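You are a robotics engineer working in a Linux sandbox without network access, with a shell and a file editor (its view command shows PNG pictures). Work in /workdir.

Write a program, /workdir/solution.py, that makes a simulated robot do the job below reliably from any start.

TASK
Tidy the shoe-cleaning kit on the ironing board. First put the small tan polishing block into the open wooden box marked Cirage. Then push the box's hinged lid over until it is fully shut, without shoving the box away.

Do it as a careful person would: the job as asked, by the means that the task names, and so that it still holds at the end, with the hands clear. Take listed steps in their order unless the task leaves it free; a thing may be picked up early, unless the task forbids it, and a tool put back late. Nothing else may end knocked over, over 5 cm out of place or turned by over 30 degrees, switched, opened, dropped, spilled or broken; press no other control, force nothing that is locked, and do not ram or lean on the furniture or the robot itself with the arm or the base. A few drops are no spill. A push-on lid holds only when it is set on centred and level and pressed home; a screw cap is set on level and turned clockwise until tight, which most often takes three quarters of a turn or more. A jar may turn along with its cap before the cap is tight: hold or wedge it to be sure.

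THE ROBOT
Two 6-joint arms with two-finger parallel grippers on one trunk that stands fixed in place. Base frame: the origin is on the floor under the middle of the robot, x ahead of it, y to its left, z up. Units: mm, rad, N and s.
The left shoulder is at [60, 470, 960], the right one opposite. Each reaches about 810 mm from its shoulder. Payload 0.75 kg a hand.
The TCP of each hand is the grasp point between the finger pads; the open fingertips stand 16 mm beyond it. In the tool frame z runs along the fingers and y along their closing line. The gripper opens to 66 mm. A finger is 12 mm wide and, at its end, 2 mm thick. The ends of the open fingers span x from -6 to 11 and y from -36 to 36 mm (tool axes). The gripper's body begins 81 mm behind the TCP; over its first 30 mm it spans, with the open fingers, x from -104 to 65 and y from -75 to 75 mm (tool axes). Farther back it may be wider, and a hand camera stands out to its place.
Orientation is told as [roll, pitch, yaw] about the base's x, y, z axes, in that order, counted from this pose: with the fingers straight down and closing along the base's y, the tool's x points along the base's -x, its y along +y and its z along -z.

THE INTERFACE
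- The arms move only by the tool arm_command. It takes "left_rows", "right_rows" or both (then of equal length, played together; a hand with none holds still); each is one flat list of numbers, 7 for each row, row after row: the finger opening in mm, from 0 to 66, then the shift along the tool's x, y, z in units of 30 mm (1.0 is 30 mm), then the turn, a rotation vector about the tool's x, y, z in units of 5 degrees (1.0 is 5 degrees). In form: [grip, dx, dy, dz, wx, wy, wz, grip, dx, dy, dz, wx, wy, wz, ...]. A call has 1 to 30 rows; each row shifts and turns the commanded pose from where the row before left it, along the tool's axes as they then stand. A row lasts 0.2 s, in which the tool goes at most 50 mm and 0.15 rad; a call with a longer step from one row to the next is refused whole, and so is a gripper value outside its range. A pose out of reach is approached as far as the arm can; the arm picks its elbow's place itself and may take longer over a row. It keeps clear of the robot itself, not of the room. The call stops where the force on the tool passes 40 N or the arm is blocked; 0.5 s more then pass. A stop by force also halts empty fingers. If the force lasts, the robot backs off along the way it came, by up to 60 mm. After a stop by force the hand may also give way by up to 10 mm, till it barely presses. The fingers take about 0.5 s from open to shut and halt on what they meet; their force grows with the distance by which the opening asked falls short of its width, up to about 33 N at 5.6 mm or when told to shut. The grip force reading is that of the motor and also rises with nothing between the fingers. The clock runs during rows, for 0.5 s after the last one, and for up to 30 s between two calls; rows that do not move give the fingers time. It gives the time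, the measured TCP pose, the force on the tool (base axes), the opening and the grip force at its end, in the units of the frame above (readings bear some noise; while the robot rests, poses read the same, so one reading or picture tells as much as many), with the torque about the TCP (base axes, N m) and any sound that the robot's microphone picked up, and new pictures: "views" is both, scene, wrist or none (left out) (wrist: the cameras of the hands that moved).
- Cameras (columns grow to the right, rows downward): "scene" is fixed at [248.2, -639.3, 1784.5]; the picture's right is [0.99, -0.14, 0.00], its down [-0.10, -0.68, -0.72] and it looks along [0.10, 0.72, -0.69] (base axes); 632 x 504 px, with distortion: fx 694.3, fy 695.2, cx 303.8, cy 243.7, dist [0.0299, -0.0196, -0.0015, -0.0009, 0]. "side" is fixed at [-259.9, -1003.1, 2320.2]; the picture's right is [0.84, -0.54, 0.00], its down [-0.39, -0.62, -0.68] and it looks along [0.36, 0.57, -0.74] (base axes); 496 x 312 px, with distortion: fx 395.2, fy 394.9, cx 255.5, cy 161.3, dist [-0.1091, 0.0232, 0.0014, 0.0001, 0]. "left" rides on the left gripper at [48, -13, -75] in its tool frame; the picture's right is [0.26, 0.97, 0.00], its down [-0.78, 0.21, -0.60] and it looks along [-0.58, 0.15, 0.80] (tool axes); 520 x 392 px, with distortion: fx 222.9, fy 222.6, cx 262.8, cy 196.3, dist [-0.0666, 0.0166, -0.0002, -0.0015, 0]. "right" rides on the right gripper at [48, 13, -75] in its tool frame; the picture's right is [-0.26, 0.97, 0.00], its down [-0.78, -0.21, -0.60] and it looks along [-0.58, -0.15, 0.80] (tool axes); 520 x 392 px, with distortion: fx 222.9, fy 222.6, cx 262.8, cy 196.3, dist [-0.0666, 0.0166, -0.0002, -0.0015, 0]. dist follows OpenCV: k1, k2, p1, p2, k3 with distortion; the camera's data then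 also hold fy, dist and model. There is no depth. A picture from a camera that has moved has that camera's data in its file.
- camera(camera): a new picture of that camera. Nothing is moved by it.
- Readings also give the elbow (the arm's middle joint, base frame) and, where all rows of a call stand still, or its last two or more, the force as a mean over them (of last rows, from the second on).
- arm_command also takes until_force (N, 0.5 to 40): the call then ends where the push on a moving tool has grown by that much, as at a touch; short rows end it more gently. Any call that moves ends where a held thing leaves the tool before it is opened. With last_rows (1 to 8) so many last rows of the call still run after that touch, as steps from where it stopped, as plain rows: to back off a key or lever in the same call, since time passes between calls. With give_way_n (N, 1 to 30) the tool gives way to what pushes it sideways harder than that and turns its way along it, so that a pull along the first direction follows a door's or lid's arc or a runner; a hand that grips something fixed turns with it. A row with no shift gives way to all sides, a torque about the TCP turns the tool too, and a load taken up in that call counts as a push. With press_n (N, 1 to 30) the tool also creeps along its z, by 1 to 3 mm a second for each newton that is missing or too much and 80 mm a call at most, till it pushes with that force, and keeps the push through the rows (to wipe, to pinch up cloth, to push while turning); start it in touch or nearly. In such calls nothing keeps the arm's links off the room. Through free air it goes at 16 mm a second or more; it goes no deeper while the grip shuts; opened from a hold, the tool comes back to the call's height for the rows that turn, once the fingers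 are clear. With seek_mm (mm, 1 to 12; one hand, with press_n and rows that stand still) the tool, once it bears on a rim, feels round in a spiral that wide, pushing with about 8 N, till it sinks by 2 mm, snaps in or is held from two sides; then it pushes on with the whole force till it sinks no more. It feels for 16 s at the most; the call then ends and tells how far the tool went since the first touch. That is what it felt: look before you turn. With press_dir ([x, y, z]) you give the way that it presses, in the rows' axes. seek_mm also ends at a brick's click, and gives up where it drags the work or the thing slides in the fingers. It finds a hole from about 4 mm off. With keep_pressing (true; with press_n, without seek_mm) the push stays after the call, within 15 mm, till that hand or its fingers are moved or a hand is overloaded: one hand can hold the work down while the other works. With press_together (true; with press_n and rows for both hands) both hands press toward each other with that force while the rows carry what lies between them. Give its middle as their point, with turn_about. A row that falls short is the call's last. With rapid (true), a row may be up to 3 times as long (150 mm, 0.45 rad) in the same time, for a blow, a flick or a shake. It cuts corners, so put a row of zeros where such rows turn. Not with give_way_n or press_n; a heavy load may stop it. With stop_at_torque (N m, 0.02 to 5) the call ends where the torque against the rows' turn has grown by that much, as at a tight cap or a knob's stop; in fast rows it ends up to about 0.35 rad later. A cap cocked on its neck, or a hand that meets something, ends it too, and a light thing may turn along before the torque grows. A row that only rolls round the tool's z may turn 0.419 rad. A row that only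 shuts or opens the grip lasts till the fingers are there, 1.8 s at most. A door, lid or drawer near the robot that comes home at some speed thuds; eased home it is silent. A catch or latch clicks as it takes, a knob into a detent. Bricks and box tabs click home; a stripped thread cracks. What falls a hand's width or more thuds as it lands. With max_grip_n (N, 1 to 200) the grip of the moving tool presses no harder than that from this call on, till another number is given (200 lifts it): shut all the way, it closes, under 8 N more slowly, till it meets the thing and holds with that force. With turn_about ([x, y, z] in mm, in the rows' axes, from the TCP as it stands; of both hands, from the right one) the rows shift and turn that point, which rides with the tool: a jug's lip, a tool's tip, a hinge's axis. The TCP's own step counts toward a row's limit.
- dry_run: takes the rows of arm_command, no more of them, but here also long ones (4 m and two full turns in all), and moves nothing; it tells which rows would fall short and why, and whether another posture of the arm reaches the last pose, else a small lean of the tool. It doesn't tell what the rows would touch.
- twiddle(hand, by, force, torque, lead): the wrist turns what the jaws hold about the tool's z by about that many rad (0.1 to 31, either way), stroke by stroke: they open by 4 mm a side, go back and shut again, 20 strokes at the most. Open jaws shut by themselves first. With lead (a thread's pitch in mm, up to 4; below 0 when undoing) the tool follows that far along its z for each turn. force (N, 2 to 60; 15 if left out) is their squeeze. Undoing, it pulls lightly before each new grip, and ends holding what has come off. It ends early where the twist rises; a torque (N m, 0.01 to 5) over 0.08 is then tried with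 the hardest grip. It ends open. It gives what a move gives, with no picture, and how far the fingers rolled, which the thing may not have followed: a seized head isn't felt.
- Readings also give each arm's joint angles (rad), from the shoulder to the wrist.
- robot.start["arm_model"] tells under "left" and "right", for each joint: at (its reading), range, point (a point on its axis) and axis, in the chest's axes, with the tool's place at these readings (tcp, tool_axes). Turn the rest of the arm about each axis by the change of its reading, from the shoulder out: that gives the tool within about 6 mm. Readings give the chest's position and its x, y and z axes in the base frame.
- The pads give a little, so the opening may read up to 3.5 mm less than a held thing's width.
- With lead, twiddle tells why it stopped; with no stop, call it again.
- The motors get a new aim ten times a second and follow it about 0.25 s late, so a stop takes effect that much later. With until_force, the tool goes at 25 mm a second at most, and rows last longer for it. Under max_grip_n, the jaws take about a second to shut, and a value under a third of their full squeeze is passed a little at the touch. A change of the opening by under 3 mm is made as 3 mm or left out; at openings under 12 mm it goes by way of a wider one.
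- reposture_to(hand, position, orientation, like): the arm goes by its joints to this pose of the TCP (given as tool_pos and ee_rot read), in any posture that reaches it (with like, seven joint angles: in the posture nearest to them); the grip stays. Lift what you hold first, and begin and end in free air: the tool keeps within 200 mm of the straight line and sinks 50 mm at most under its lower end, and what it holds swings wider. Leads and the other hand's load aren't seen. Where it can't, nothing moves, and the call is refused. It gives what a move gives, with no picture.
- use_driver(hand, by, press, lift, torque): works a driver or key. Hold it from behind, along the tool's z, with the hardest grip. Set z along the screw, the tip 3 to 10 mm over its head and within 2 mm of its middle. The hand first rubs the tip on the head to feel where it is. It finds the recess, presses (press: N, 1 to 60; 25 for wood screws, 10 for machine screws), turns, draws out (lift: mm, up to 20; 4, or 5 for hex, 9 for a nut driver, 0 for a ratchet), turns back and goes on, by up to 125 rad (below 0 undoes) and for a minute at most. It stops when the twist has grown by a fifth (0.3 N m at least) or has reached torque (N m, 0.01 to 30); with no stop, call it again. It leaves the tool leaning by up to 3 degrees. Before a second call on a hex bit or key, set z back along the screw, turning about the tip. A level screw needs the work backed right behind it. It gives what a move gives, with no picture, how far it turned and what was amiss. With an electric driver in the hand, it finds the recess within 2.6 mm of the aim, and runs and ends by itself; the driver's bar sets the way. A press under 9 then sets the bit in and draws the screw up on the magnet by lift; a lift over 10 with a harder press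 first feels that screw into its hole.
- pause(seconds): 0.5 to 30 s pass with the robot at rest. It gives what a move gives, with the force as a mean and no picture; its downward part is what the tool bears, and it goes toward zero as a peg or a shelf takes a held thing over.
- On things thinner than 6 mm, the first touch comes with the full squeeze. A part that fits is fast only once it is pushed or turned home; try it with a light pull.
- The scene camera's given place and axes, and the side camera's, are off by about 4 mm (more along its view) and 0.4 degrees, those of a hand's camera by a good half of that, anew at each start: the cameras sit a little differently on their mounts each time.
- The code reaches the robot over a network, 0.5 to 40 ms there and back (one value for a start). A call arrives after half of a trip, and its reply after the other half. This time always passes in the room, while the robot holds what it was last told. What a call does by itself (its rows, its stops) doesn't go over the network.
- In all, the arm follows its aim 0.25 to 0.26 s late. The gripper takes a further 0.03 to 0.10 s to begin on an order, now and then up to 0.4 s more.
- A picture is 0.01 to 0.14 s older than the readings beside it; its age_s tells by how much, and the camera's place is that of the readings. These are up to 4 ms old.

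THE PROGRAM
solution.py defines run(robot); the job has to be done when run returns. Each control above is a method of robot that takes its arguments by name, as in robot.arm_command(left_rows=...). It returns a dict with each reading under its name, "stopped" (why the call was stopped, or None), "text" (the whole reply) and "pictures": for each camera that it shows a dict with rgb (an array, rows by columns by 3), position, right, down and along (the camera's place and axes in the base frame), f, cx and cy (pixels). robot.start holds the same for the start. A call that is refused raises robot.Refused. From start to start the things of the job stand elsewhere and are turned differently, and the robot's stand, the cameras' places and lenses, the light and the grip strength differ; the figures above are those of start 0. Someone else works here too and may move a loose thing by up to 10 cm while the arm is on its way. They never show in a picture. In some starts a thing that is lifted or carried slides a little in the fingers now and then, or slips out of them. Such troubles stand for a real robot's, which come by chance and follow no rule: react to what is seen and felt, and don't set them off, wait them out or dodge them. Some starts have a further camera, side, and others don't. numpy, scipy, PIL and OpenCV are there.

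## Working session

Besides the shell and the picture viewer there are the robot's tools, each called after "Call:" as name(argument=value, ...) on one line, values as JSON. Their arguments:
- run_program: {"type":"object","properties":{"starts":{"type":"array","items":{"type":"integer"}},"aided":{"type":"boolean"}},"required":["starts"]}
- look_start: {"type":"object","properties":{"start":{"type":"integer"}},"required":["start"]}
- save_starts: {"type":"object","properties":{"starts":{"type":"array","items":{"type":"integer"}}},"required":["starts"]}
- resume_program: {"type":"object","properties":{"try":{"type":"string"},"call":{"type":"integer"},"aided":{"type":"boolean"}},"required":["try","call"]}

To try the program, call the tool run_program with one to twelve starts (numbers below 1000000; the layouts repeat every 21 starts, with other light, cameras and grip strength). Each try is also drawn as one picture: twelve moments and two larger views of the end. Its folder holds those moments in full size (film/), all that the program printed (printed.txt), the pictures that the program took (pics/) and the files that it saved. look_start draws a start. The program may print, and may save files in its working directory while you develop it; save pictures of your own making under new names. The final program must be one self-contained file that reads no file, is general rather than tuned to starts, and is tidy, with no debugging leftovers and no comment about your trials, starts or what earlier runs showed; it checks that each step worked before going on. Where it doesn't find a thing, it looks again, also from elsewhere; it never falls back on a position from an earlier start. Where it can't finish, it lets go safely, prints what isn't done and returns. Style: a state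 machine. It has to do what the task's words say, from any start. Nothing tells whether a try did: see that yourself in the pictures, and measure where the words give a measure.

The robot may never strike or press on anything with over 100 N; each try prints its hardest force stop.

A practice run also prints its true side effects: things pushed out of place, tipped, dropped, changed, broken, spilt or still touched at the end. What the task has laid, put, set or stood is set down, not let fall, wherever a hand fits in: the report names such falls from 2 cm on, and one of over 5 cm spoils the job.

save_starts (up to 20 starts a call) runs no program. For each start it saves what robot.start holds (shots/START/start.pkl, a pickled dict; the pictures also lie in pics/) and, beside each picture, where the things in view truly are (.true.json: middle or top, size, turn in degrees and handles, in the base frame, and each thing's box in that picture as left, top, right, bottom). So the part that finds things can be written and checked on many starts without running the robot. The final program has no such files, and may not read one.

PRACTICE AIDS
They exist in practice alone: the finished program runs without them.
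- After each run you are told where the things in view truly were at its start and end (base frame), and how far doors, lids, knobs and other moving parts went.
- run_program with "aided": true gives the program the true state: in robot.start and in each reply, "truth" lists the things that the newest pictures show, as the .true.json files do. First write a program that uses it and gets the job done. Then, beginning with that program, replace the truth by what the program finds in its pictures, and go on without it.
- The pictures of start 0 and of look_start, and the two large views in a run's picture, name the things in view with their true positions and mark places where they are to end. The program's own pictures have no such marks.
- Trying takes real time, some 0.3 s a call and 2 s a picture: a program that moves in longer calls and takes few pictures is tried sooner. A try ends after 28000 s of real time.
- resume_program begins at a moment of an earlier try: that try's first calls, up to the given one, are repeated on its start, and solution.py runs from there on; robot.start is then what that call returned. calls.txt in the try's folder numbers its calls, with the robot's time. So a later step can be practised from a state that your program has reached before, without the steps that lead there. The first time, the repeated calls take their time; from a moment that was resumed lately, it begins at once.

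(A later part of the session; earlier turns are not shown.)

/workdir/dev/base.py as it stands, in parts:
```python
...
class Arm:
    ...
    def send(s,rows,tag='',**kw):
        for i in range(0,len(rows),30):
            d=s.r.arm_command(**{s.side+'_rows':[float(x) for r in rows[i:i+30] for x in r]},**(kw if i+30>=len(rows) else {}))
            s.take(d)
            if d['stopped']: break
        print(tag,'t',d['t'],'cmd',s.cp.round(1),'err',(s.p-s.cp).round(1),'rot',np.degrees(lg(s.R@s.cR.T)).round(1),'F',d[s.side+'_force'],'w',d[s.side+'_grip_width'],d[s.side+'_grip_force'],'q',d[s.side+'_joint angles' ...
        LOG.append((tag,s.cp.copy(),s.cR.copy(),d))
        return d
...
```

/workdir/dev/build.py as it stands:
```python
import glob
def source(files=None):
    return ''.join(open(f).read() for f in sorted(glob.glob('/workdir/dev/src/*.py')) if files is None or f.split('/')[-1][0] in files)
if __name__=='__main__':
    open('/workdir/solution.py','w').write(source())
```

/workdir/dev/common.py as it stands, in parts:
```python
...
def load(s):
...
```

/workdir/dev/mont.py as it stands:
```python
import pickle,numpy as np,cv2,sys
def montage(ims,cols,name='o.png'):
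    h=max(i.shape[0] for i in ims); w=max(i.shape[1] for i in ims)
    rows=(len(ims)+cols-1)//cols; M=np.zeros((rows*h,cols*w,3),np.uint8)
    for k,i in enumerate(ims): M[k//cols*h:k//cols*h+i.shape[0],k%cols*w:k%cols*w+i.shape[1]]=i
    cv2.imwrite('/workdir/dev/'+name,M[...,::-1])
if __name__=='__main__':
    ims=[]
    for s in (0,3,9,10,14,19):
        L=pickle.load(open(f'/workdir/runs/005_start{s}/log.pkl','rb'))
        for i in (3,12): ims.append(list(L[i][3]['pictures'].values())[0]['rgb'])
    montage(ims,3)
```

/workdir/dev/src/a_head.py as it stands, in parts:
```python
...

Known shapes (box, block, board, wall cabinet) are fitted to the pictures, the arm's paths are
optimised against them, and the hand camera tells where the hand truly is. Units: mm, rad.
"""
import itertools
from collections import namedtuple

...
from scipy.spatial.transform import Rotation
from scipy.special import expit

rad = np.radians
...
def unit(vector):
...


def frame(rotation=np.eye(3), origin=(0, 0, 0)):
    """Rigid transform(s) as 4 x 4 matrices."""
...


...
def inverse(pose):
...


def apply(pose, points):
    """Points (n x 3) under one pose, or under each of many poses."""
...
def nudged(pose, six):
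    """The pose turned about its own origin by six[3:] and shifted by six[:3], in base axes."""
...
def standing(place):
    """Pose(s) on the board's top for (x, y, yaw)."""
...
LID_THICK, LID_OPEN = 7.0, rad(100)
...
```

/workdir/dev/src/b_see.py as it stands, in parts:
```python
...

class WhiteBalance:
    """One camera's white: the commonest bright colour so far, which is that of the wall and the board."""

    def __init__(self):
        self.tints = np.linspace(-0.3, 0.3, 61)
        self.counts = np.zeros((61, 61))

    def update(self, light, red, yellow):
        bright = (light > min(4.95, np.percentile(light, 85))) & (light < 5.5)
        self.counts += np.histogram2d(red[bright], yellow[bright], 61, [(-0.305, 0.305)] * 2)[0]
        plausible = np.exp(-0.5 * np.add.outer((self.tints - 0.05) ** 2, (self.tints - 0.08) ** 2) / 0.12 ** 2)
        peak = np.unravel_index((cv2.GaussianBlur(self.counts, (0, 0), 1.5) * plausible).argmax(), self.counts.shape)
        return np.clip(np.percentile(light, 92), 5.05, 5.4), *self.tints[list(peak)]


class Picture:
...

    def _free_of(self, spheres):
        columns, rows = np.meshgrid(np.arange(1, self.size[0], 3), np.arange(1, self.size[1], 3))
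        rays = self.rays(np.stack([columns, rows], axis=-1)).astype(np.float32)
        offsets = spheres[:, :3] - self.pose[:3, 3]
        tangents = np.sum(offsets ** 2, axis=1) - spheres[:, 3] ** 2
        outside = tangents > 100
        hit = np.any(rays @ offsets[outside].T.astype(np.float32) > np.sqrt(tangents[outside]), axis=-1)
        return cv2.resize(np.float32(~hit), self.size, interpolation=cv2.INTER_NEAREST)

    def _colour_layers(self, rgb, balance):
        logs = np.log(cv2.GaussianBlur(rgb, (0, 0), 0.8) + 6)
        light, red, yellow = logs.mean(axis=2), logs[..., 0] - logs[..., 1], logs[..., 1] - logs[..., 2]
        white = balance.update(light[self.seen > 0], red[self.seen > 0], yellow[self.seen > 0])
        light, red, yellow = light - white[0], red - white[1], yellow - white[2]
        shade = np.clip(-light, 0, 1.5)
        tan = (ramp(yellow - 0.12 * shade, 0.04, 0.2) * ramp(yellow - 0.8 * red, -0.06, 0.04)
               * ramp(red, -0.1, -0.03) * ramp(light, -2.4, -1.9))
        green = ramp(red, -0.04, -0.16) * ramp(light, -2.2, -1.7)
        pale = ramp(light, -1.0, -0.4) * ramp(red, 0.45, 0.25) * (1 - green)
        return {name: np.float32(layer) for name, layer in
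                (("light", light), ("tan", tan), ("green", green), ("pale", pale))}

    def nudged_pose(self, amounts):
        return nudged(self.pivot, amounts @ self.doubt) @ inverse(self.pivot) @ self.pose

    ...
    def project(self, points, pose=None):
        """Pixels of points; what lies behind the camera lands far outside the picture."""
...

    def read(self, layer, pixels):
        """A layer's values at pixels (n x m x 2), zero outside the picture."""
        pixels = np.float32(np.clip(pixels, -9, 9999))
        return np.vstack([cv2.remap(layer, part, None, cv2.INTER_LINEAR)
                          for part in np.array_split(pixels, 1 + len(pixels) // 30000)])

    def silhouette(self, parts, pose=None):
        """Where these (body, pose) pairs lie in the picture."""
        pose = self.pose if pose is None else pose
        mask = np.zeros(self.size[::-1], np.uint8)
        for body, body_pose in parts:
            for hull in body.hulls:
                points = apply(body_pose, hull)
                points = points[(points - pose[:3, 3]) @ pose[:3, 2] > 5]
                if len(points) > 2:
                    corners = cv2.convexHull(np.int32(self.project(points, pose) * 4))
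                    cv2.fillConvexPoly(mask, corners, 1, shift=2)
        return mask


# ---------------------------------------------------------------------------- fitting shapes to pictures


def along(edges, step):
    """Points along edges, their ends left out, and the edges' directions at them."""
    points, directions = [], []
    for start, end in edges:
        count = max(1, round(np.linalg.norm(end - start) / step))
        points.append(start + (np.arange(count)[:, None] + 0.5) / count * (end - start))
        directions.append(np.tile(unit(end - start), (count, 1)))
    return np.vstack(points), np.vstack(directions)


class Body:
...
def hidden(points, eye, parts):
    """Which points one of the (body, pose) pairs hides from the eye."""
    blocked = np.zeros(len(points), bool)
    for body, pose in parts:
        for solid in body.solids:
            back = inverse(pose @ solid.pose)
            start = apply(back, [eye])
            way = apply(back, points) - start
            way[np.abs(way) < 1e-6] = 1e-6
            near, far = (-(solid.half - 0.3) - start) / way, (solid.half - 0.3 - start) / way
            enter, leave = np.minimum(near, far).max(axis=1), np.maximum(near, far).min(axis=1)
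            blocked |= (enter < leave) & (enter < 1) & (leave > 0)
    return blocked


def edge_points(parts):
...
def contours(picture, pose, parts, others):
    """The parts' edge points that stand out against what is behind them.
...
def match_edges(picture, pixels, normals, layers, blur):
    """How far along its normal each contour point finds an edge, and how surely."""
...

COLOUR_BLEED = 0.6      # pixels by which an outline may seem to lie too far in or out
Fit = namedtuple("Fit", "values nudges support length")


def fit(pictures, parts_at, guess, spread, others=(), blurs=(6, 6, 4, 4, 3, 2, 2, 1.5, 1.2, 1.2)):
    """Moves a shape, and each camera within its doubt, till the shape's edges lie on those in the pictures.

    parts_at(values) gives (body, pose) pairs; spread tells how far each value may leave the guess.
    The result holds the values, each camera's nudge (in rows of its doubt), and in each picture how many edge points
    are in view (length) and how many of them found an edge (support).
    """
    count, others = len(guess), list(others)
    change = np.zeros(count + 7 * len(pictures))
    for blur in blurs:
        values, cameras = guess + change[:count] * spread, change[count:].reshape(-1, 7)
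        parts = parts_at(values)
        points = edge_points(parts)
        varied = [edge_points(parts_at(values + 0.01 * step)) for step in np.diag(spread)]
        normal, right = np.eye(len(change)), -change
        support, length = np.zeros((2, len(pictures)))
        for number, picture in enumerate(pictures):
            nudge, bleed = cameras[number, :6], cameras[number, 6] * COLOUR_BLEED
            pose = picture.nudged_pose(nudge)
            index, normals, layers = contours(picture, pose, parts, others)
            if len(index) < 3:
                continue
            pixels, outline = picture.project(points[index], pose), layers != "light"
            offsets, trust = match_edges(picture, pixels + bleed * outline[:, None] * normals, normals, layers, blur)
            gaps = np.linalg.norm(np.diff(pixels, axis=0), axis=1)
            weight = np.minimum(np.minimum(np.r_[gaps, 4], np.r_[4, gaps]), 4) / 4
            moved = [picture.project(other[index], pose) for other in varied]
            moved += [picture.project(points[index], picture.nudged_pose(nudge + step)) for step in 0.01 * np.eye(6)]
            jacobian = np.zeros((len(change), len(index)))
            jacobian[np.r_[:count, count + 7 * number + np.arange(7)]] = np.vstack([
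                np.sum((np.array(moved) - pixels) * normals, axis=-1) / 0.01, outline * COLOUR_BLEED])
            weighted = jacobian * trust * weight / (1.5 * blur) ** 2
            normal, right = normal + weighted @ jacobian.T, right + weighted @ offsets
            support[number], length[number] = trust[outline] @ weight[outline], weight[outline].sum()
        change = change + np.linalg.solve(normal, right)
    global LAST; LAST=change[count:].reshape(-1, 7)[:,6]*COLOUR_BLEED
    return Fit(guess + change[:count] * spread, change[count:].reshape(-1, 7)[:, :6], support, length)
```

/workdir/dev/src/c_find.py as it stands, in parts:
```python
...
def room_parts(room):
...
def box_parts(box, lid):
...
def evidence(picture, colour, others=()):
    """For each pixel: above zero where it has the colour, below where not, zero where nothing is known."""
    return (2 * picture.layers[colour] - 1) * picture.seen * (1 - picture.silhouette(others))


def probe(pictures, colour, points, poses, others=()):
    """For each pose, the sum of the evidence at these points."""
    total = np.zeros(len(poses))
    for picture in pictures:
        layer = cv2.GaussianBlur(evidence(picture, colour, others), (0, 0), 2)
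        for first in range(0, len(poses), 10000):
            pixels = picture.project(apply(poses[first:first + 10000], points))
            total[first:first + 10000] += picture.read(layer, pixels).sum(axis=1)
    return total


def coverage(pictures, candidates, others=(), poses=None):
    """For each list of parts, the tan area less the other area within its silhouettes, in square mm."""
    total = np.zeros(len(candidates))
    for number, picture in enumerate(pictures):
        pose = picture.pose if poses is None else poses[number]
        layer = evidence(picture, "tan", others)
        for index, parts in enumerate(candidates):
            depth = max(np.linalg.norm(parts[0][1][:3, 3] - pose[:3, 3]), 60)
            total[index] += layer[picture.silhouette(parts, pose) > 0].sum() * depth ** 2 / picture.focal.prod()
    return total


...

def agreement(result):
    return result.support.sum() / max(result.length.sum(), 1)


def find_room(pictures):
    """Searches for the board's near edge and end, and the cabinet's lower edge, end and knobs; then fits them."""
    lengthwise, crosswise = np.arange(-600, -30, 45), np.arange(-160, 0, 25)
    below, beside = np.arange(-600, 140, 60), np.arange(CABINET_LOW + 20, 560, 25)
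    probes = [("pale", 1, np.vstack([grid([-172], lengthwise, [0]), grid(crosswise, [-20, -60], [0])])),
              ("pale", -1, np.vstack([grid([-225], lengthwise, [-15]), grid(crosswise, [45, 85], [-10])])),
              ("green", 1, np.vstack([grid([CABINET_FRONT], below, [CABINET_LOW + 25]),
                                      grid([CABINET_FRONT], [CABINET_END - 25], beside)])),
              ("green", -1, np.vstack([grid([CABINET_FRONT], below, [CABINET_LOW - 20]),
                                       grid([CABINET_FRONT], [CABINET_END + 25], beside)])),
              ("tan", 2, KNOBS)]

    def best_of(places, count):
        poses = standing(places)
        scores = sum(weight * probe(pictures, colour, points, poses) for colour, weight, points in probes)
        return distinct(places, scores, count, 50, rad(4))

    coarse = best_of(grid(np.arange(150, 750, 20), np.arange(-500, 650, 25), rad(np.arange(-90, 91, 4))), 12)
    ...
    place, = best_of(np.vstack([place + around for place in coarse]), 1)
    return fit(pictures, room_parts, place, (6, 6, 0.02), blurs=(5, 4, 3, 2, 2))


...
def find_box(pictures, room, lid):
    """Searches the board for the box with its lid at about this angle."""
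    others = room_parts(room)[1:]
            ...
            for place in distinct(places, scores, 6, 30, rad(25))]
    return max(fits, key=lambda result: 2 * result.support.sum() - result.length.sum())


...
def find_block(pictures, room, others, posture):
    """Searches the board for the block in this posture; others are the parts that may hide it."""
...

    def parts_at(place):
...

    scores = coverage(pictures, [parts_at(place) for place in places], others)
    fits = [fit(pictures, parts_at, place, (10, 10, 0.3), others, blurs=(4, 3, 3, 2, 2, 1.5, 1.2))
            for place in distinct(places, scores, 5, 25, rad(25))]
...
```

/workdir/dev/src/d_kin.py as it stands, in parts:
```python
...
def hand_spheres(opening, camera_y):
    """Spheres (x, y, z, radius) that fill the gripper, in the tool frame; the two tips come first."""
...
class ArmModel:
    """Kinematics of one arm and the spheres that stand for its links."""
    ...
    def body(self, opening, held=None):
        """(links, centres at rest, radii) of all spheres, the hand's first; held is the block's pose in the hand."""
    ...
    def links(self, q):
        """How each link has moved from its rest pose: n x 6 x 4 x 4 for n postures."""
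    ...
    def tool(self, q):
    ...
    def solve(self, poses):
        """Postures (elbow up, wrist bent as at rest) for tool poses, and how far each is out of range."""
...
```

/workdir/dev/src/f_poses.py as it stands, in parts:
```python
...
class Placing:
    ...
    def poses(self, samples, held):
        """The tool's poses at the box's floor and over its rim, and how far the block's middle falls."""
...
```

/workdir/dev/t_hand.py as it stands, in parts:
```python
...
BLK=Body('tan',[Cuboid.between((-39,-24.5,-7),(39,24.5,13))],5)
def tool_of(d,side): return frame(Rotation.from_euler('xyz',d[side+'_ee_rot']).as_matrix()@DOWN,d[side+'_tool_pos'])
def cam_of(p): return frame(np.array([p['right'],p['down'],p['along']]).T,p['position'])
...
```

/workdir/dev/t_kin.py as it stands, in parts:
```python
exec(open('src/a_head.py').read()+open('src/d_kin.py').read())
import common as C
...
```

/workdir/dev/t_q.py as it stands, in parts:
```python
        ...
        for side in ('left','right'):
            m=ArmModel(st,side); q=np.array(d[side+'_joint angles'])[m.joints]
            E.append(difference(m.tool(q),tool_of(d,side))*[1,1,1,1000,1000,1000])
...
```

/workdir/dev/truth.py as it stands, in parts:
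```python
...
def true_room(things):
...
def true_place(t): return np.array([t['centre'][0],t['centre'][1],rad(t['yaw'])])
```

```bash
cd /workdir/dev; cp -r src src_v1; python - <<'E'
import re
p='src/b_see.py'; s=open(p).read()
a=s.index('class WhiteBalance:'); b=s.index('    def _free_of')
s=s[:a]+'''class Camera:
    """What has been learned of one camera: its white, and six numbers that tell how far it is from its given pose.

    Each row of doubt is a change of these numbers that is still likely.
    """

    TINTS = np.linspace(-0.3, 0.3, 61)

    def __init__(self, spread):
        self.error, self.doubt = np.zeros(6), np.diag(spread)
        self.tint_counts = np.zeros((61, 61))

    def add_doubt(self, spread):
        self.doubt = np.linalg.cholesky(self.doubt.T @ self.doubt + np.diag(spread) ** 2).T

    def white(self, light, red, yellow):
        """The commonest bright colour so far, which is that of the wall and the board."""
        bright = (light > min(4.95, np.percentile(light, 85))) & (light < 5.5)
        self.tint_counts += np.histogram2d(red[bright], yellow[bright], 61, [(-0.305, 0.305)] * 2)[0]
        plausible = np.exp(-0.5 * np.add.outer((self.TINTS - 0.05) ** 2, (self.TINTS - 0.08) ** 2) / 0.12 ** 2)
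        likely = cv2.GaussianBlur(self.tint_counts, (0, 0), 1.5) * plausible
        peak = np.unravel_index(likely.argmax(), likely.shape)
        return np.clip(np.percentile(light, 92), 5.05, 5.4), *self.TINTS[list(peak)]


def given_pose(data):
    return frame(np.array([data["right"], data["down"], data["along"]]).T, data["position"])


class Picture:
    """A picture freed of lens distortion, split into colour layers, with the robot masked out.

    pose_for(error) gives the pose from which it was taken if the camera has that error.
    """

    BORDER = 20

    def __init__(self, data, camera, pose_for, robot_spheres):
        self.camera, self.pose_for = camera, pose_for
        rgb = np.asarray(data["rgb"], np.float32)
        lens = np.array([[data["f"], 0, data["cx"]], [0, data.get("fy", data["f"]), data["cy"]], [0, 0, 1]])
        self.focal, self.centre = np.diag(lens)[:2], lens[:2, 2] + self.BORDER
        self.size = (rgb.shape[1] + 2 * self.BORDER, rgb.shape[0] + 2 * self.BORDER)
        ideal = lens.copy()
        ideal[:2, 2] = self.centre
        maps = cv2.initUndistortRectifyMap(lens, np.array(data.get("dist", np.zeros(5)), float), None, ideal,
                                           self.size, cv2.CV_32FC1)
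        self.seen = cv2.remap(np.ones(rgb.shape[:2], np.float32), *maps, cv2.INTER_NEAREST)
        self.seen *= self._free_of(robot_spheres)
        self.layers = self._colour_layers(cv2.remap(rgb, *maps, cv2.INTER_LINEAR, None, cv2.BORDER_REPLICATE))

    def pose(self, nudge=np.zeros(6)):
        """The camera's best known pose, changed by so many rows of its doubt."""
        return self.pose_for(self.camera.error + nudge @ self.camera.doubt)

'''+s[b:]
s=s.replace('''        columns, rows = np.meshgrid(np.arange(1, self.size[0], 3), np.arange(1, self.size[1], 3))
        rays = self.rays(np.stack([columns, rows], axis=-1)).astype(np.float32)
        offsets = spheres[:, :3] - self.pose[:3, 3]
''','''        pixels = np.dstack(np.meshgrid(np.arange(1, self.size[0], 3), np.arange(1, self.size[1], 3)))
        rays = np.float32(unit(np.dstack([(pixels - self.centre) / self.focal, np.ones(pixels.shape[:2])])))
        offsets = apply(inverse(self.pose()), spheres[:, :3])
''')
s=s.replace("def _colour_layers(self, rgb, balance):","def _colour_layers(self, rgb):").replace("balance.update(","self.camera.white(")
a=s.index('    def nudged_pose'); b=s.index('    def read(')
s=s[:a]+'''    def project(self, points, pose):
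        """Pixels of points; what lies behind the camera lands far outside the picture."""
        local = (points - pose[:3, 3]) @ pose[:3, :3]
        return local[..., :2] / np.maximum(local[..., 2:], 0.01) * self.focal + self.centre

'''+s[b:]
s=s.replace('''    def silhouette(self, parts, pose=None):
        """Where these (body, pose) pairs lie in the picture."""
        pose = self.pose if pose is None else pose
''','''    def silhouette(self, parts, pose):
        """Where these (body, pose) pairs lie in the picture."""
''')
s=s.replace('''        return mask


# ----''','''        return mask

    def without(self, parts):
        """The same picture with these parts masked out as well."""
        other = copy.copy(self)
        other.seen = self.seen * (1 - cv2.dilate(self.silhouette(parts, self.pose()), np.ones((7, 7), np.uint8)))
        return other

    def fixed(self):
        """The same picture with its pose taken as certain."""
        other, pose = copy.copy(self), self.pose()
        other.pose_for = lambda error: pose
        return other


# ----''')
s=s.replace('''    """Which points one of the (body, pose) pairs hides from the eye."""''','''    """Which points one of the (body, pose) pairs hides from the eye (one for all, or one for each)."""''')
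s=s.replace("start = apply(back, [eye])","start = apply(back, np.atleast_2d(eye))")
a=s.index('COLOUR_BLEED =')
s=s[:a]+'''COLOUR_BLEED = 0.6      # pixels by which an outline may seem to lie too far in or out
FROM_FAR = (16, 16, 12, 12, 9, 9, 6, 6, 4, 3, 2, 1.5, 1, 0.7, 0.5)     # mm over which each round seeks edges
FROM_NEAR = FROM_FAR[6:]


class Fit(namedtuple("Fit", "values pictures nudges doubts support length")):
    """A fitted shape, and for each picture: the camera's nudge and what is left of its doubt (both in rows of that
    doubt), how many edge points are in view (length) and how many of them found an edge (support).
    """

    def agreement(self):
        return self.support.sum() / max(self.length.sum(), 1)

    def score(self):
        return 2 * self.support.sum() - self.length.sum()

    def teach_cameras(self):
        for picture, nudge, doubt in zip(self.pictures, self.nudges, self.doubts):
            camera = picture.camera
            camera.error, camera.doubt = camera.error + nudge @ camera.doubt, doubt @ camera.doubt


def fit(pictures, parts_at, guess, spread, others=(), rounds=FROM_FAR):
    """Moves a shape, and each camera within its doubt, till the shape's edges lie on those in the pictures.

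    parts_at(values) gives (body, pose) pairs; spread tells how far each value may leave the guess.
    """
    count, others = len(guess), list(others)
    change = np.zeros(count + 7 * len(pictures))
    slots = count + np.arange(7 * len(pictures)).reshape(-1, 7)
    for reach in rounds:
        values = guess + change[:count] * spread
        parts = parts_at(values)
        points = edge_points(parts)
        varied = [edge_points(parts_at(values + 0.01 * step)) for step in np.diag(spread)]
        normal, right = np.eye(len(change)), -change
        support, length = np.zeros((2, len(pictures)))
        for number, (picture, slot) in enumerate(zip(pictures, slots)):
            nudge, bleed = change[slot[:6]], change[slot[6]] * COLOUR_BLEED
            pose = picture.pose(nudge)
            index, normals, layers = contours(picture, pose, parts, others)
            if len(index) < 3:
                continue
            distance = np.median(np.linalg.norm(points[index] - pose[:3, 3], axis=1))
            blur = np.clip(reach * picture.focal[0] / distance, 1.2, 20)
            pixels, outline = picture.project(points[index], pose), layers != "light"
            offsets, trust = match_edges(picture, pixels + bleed * outline[:, None] * normals, normals, layers, blur)
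            gaps = np.linalg.norm(np.diff(pixels, axis=0), axis=1)
            weight = np.minimum(np.minimum(np.r_[gaps, 4], np.r_[4, gaps]), 4) / 4
            moved = [picture.project(other[index], pose) for other in varied]
            moved += [picture.project(points[index], picture.pose(nudge + step)) for step in 0.01 * np.eye(6)]
            jacobian = np.zeros((len(change), len(index)))
            jacobian[np.r_[:count, slot]] = np.vstack([
                np.sum((np.array(moved) - pixels) * normals, axis=-1) / 0.01, outline * COLOUR_BLEED])
            weighted = jacobian * trust * weight / (1.5 * blur) ** 2
            normal, right = normal + weighted @ jacobian.T, right + weighted @ offsets
            support[number], length[number] = trust[outline] @ weight[outline], weight[outline].sum()
        change = change + np.linalg.solve(normal, right)
    covariance = np.linalg.inv(normal)
    doubts = [np.linalg.cholesky(covariance[np.ix_(slot, slot)]).T for slot in slots[:, :6]]
    return Fit(guess + change[:count] * spread, pictures, change[slots[:, :6]], doubts, support, length)
'''
open(p,'w').write(s)

p='src/a_head.py'; s=open(p).read()
s=s.replace("import itertools\nfrom collections import namedtuple","import copy\nimport itertools\nfrom collections import Counter, namedtuple").replace("from scipy.special import expit\n","")
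open(p,'w').write(s)

p='src/c_find.py'; s=open(p).read()
s=s.replace("picture.silhouette(others))","picture.silhouette(others, picture.pose()))")
s=s.replace('''        for first in range(0, len(poses), 10000):
            pixels = picture.project(apply(poses[first:first + 10000], points))''','''        for first in range(0, len(poses), 10000):
            pixels = picture.project(apply(poses[first:first + 10000], points), picture.pose())''')
s=s.replace("def coverage(pictures, candidates, others=(), poses=None):","def coverage(pictures, candidates, others):")
s=s.replace('''    for number, picture in enumerate(pictures):
        pose = picture.pose if poses is None else poses[number]
        layer = evidence(picture, "tan", others)
''','''    for picture in pictures:
        pose, layer = picture.pose(), evidence(picture, "tan", others)
''')
s=s.replace('''def agreement(result):
    return result.support.sum() / max(result.length.sum(), 1)


''','')
s=s.replace("(6, 6, 0.02), blurs=(5, 4, 3, 2, 2))","(6, 6, 0.02), rounds=(8, 6, 5, 4, 3))")
s=s.replace("key=lambda result: 2 * result.support.sum() - result.length.sum()","key=Fit.score")
s=s.replace("others, blurs=(4, 3, 3, 2, 2, 1.5, 1.2))","others, FROM_NEAR)")
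open(p,'w').write(s)
E
cat > lib.py <<'E'
import pickle,sys,time
from build import source
exec(source(globals().get('FILES','abcd'))); exec(open('/workdir/dev/truth.py').read())
from common import load
from mont import montage
np.set_printoptions(precision=1,suppress=True,linewidth=200)
DOWN=np.diag([-1.,1,-1])
def tool_of(d,side): return frame(Rotation.from_euler('xyz',d[side+'_ee_rot']).as_matrix()@DOWN,d[side+'_tool_pos'])
def show(pic,data,pose,parts,S=1,col=(0,255,0),others=()):
    lens=np.array([[data['f'],0,data['cx']],[0,data['fy'],data['cy']],[0,0,1]]); ideal=lens.copy(); ideal[:2,2]=pic.centre
    maps=cv2.initUndistortRectifyMap(lens,np.array(data['dist'],float),None,ideal,pic.size,cv2.CV_32FC1)
    im=cv2.remap(data['rgb'],*maps,cv2.INTER_LINEAR); im[...,2][pic.seen==0]=np.maximum(im[...,2][pic.seen==0],90)
    im=cv2.resize(im,None,fx=S,fy=S,interpolation=cv2.INTER_CUBIC)
    if not parts: return im
    ix,nn,ly=contours(pic,pose,parts,list(others)); P=edge_points(parts)[ix]
    for (u,v),l in zip((pic.project(P,pose)+.5)*S-.5,ly):
        cv2.circle(im,(int(u*4),int(v*4)),4,(0,255,255) if l=='light' else col,-1,cv2.LINE_AA,2)
    return im
def robot_spheres(st,d):
    out=[]
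    for side in ('left','right'):
        m=ArmModel(st,side); links,cen,r=m.body(d[side+'_grip_width']); L=m.links(np.array(d[side+'_joint angles'])[m.joints])[0,links]
        out.append(np.c_[(L[:,:3,:3]@cen[...,None])[...,0]+L[:,:3,3],r+12])
    return np.vstack(out)
FS=[2.5,2.5,2.5,.003,.003,.003]
def fixed_pics(st,d,names):
    sp=robot_spheres(st,d)
    return [Picture(d['pictures'][n],Camera(FS),lambda e,n=n:nudged(given_pose(d['pictures'][n]),e),sp) for n in names if n in d['pictures']]
def wrap(a,p=2*np.pi): return (a+p/2)%p-p/2
def hand_pic(st,d,side,cam=None):
    cam=cam or Camera((.012,.012,.012,.045,.035,.05))
    m=ArmModel(st,side); q=np.array(d[side+'_joint angles'])[m.joints]; tool=m.tool(q+cam.error)
    h=hand_spheres(d[side+'_grip_width'],m.camera[1])[:30]; sp=np.c_[apply(tool,h[:,:3]),h[:,3]+3]
    mount=inverse(m.tool(q))@given_pose(d['pictures'][side])
    return Picture(d['pictures'][side],cam,lambda e:m.tool(q+e)@mount,sp)
E
cat > t_find.py <<'E'
exec(open('lib.py').read())
names=sys.argv[1].split(',')
if len(sys.argv)>3: FS=eval(sys.argv[3])
A=[]
for s in eval(sys.argv[2]):
    st,th=load(s); t=time.time(); pics=fixed_pics(st,st,names)
    R=find_room(pics+[hand_pic(st,st,c) for c in ('left','right')]); t1=time.time(); B=find_box(pics,R.values,LID_OPEN); t2=time.time()
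    K=find_block(pics,R.values,room_parts(R.values)[1:]+box_parts(B.values[:3],B.values[3]),np.eye(3)); t3=time.time()
    def e(v,tr,p=2*np.pi): return np.r_[(v[:2]-tr[:2])@standing(true_room(list(th.values())))[:2,:2],np.degrees(wrap(v[2]-tr[2],p))]
    er,eb,ek=e(R.values,true_room(list(th.values()))),e(B.values,true_place(th['shoe polish box'])),e(K.values,true_place(th['felt polishing block']),np.pi)
    A.append(np.r_[er,eb,ek])
    print(s,len(pics),'room',er,'%.2f'%R.agreement(),'box',eb,'%.0f %.2f'%(np.degrees(B.values[3]),B.agreement()),B.length.round(),'blk',ek,'%.2f'%K.agreement(),K.length.round(),'t %.1f %.1f %.1f'%(t1-t,t2-t1,t3-t2),flush=True)
print('rms',np.sqrt(np.mean(np.square(A),0)),'max',np.abs(A).max(0))
E
export OMP_NUM_THREADS=1; (python t_find.py scene,side 'range(40)' > a.txt &  python t_find.py scene 'range(40)' > b.txt; wait); cat a.txt; tail -1 b.txt
```

```text
0 2 room [-5.5 -5.5 -0. ] 0.85 box [0.1 2.  0.1] 100 0.79 [194.  61.] blk [-0.8 -2.5 -0.7] 0.94 [46. 14.] t 1.5 1.1 0.4
1 2 room [-6.8  5.6  0.1] 0.85 box [-0.7  0.9  0.6] 98 0.80 [116. 129.] blk [-0.6  0.9  0.7] 0.95 [25. 22.] t 1.3 1.0 0.4
2 2 room [-0.9 -7.1  1. ] 0.73 box [ 5.1 -1.3 -0.2] 100 0.85 [173.  74.] blk [4.5 0.7 0.1] 0.94 [31. 29.] t 1.4 1.0 0.4
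3 2 room [ 0.2 -6.   0.1] 0.69 box [ 1.4 -1.   0.7] 98 0.83 [145. 116.] blk [ 0.8 -3.7 -1.6] 0.91 [38. 22.] t 1.3 1.0 0.4
4 2 room [-7.6 -0.4 -0. ] 0.84 box [ 0.4 -2.8  0.2] 99 0.79 [196. 112.] blk [-2.9 -3.3  1.4] 0.95 [31. 27.] t 1.3 1.0 0.4
5 2 room [-2.  -1.4 -0.2] 0.77 box [ 3.2  3.5 -0.5] 100 0.94 [132.  47.] blk [ 2.7 -2.1  0.9] 0.94 [38. 24.] t 1.4 1.0 0.4
6 2 room [-1.2 -1.8  0.1] 0.78 box [ 0.4  3.3 -0.2] 100 0.92 [131.  48.] blk [ 0.1 -1.5  0.5] 0.93 [41. 17.] t 1.4 1.0 0.5
7 2 room [-1.2 -6.9  0.4] 0.87 box [ 3.  -0.  -0.1] 100 0.86 [233.  73.] blk [ 2.4 -2.   0.7] 0.95 [36. 22.] t 1.4 1.0 0.4
8 2 room [ 4.6  5.8 -0.1] 0.86 box [9.9 8.8 0.1] 100 0.81 [191.  72.] blk [ 8.   7.8 -0. ] 0.94 [46. 14.] t 1.3 1.1 0.4
9 2 room [-2.3  5.   0.2] 0.64 box [ 1.4  1.7 -0.3] 100 0.85 [120.  66.] blk [2.9 2.9 0.4] 0.93 [43. 26.] t 1.4 1.1 0.4
10 2 room [-0.4  0.1 -0.2] 0.86 box [ 6.1  1.1 -0. ] 100 0.81 [166.  84.] blk [ 3.5 -1.1  0.5] 0.95 [43. 19.] t 1.4 1.1 0.4
11 2 room [-7.5  8.6  0.2] 0.76 box [ 1.1 11.8  0.1] 101 0.83 [99. 90.] blk [-3.3  6.9  0.1] 0.95 [32. 23.] t 1.4 1.1 0.4
12 2 room [-2.1  5.6 -0.3] 0.81 box [ 6.4  8.4 -0.4] 99 0.83 [187. 110.] blk [1.6 2.7 1.2] 0.93 [42. 19.] t 1.4 1.1 0.4
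13 2 room [ 2.4 -2.4 -0.2] 0.76 box [3.6 0.1 0.6] 99 0.79 [175. 140.] blk [ 3.4 -2.4  3. ] 0.93 [30. 14.] t 1.5 1.2 0.4
14 2 room [-2.8  0.4  0.1] 0.84 box [3.8 1.4 0.1] 100 0.78 [208.  80.] blk [ 3.9  3.4 -1.4] 0.93 [55. 20.] t 1.5 1.2 0.4
15 2 room [ 0.5  0.1 -0.2] 0.82 box [2.9 5.1 0.4] 100 0.91 [96. 55.] blk [ 4.3  2.1 -0.7] 0.94 [30. 23.] t 1.5 1.1 0.4
16 2 room [ 0.1 -3.2 -0.1] 0.80 box [1.  2.5 0.6] 100 0.89 [126.  82.] blk [0.1 0.1 1.3] 0.94 [51. 17.] t 1.5 1.1 0.4
17 2 room [-0.5 -5.5  0.3] 0.85 box [ 4.9 -4.7  0. ] 100 0.86 [163.  78.] blk [ 0.3 -7.   0.7] 0.94 [58. 20.] t 1.4 1.1 0.4
18 2 room [-4.4 -2.1  0.1] 0.79 box [ 2.4 -1.8  0.1] 101 0.95 [88. 61.] blk [ 1.9 -2.1 -0. ] 0.94 [19. 20.] t 1.4 1.0 0.4
19 2 room [ 1.4 -1.8 -0.2] 0.81 box [ 3.7 -1.3 -0.1] 100 0.85 [89. 60.] blk [ 4.9 -2.7 -0.5] 0.95 [30. 25.] t 1.4 1.0 0.4
20 2 room [-7.8 -4.9 -0. ] 0.83 box [-5.  -4.6 -0.3] 99 0.83 [193.  74.] blk [-4.4 -5.6 -0.8] 0.95 [45. 25.] t 1.3 1.1 0.4
21 2 room [-1.   3.3 -0.2] 0.81 box [ 4.9 10.7  0.2] 100 0.84 [187.  68.] blk [1.7 4.6 0.2] 0.93 [44. 15.] t 1.3 1.0 0.4
22 2 room [ 6.8  8.4 -0.3] 0.79 box [14.6 10.1  0.1] 99 0.85 [200.  79.] blk [10.2  7.   0.5] 0.94 [36. 15.] t 1.2 1.0 0.4
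23 2 room [ 0.4 -5.5  0.4] 0.67 box [ 1.7 -2.2  0.8] 100 0.87 [93. 90.] blk [ 0.8 -0.8  0.3] 0.95 [43.  5.] t 1.3 1.0 0.4
24 2 room [9.1 1.9 0.1] 0.86 box [14.2 -2.7  0.1] 100 0.94 [101.  38.] blk [12.2  2.8 -2.6] 0.94 [32. 14.] t 1.3 1.1 0.4
25 2 room [ 2.4 -0.1 -0.3] 0.72 box [ 1.6  0.6 -0.3] 98 0.79 [190. 106.] blk [ 0.1 -5.7 -0.6] 0.94 [31.  2.] t 1.4 1.1 0.4
26 2 room [-4.4 -5.3  0.4] 0.69 box [-4.2 -2.2 -0. ] 100 0.88 [144.  81.] blk [-2.1 -0.2 -0.3] 0.95 [28. 31.] t 1.5 1.1 0.4
27 2 room [3.7 3.2 0.1] 0.80 box [ 8.6  8.2 -0.4] 100 0.94 [130.  38.] blk [ 9.5  7.4 -0.2] 0.94 [41. 16.] t 1.5 1.0 0.4
28 2 room [-0.6 -5.9  0.1] 0.77 box [ 6.5 -2.4 -0.3] 99 0.79 [190.  62.] blk [ 2.4 -0.   0.9] 0.94 [36. 28.] t 1.2 1.0 0.4
29 2 room [-1.9 -4.   0.5] 0.84 box [ 3.5  1.1 -0.1] 101 0.86 [107.  69.] blk [ 4.  -0.8 -0.1] 0.94 [47. 20.] t 1.3 1.0 0.4
30 2 room [-0.5  4.2 -0.4] 0.71 box [ 2.5 -0.6 -0.3] 100 0.92 [98. 53.] blk [ 3.4 -0.1 -1.4] 0.94 [34. 18.] t 1.2 0.9 0.4
31 2 room [-0.7 -1.8  0. ] 0.78 box [ 4. -0. -0.] 101 0.83 [170.  57.] blk [-0.9 -2.4 -0.2] 0.96 [42. 11.] t 1.3 1.0 0.4
32 2 room [ 3.4  4.9 -0. ] 0.81 box [3.9 2.1 0. ] 100 0.76 [160.  75.] blk [2.4 2.9 0.3] 0.93 [42. 18.] t 1.4 1.1 0.4
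33 2 room [-10.1   1.3   0.4] 0.85 box [-2.1  3.8  0.1] 100 0.85 [177. 125.] blk [-4.9 -1.1  1.8] 0.92 [39. 26.] t 1.3 1.1 0.4
34 2 room [-1.  -1.  -0.1] 0.82 box [ 0.  -1.2  0.2] 100 0.82 [214.  63.] blk [ 1.  -1.7  3.3] 0.93 [55. 13.] t 1.3 1.0 0.4
35 2 room [-2.1  0.6  0.2] 0.87 box [ 1.9  4.1 -0. ] 100 0.80 [194.  94.] blk [ 1.   1.6 -0.2] 0.93 [43. 26.] t 1.2 1.0 0.4
36 2 room [-1.3  2.5 -0.4] 0.83 box [ 0.3  7.5 -0.5] 100 0.93 [126.  85.] blk [ 0.4  4.8 -1.3] 0.94 [38. 31.] t 1.2 0.9 0.4
37 2 room [-5.4 -1.7 -0.1] 0.78 box [-1.6 -1.1  0.6] 101 0.78 [173.  50.] blk [-3.7 -3.   1.9] 0.94 [39. 17.] t 1.2 0.9 0.3
38 2 room [-3.7 -6.8  0.2] 0.87 box [-1.4 -1.4 -0.6] 100 0.78 [152.  75.] blk [-0.5 -2.3 -0.5] 0.95 [33. 20.] t 1.1 0.9 0.4
39 2 room [-10.4  -1.    0.2] 0.84 box [-5.2  7.3 -0.3] 100 0.95 [148.  39.] blk [-4.9  6.2 -0.4] 0.92 [43. 15.] t 1.2 0.9 0.4
rms [4.4 4.3 0.3 5.  4.7 0.3 4.2 3.7 1.2] max [10.4  8.6  1.  14.6 11.8  0.8 12.2  7.8  3.3]
rms [9.6 6.8 0.5 7.1 7.5 0.4 6.5 6.  1.2] max [44.4 16.2  1.9 15.3 20.8  0.8 13.7 13.6  3.3]
```

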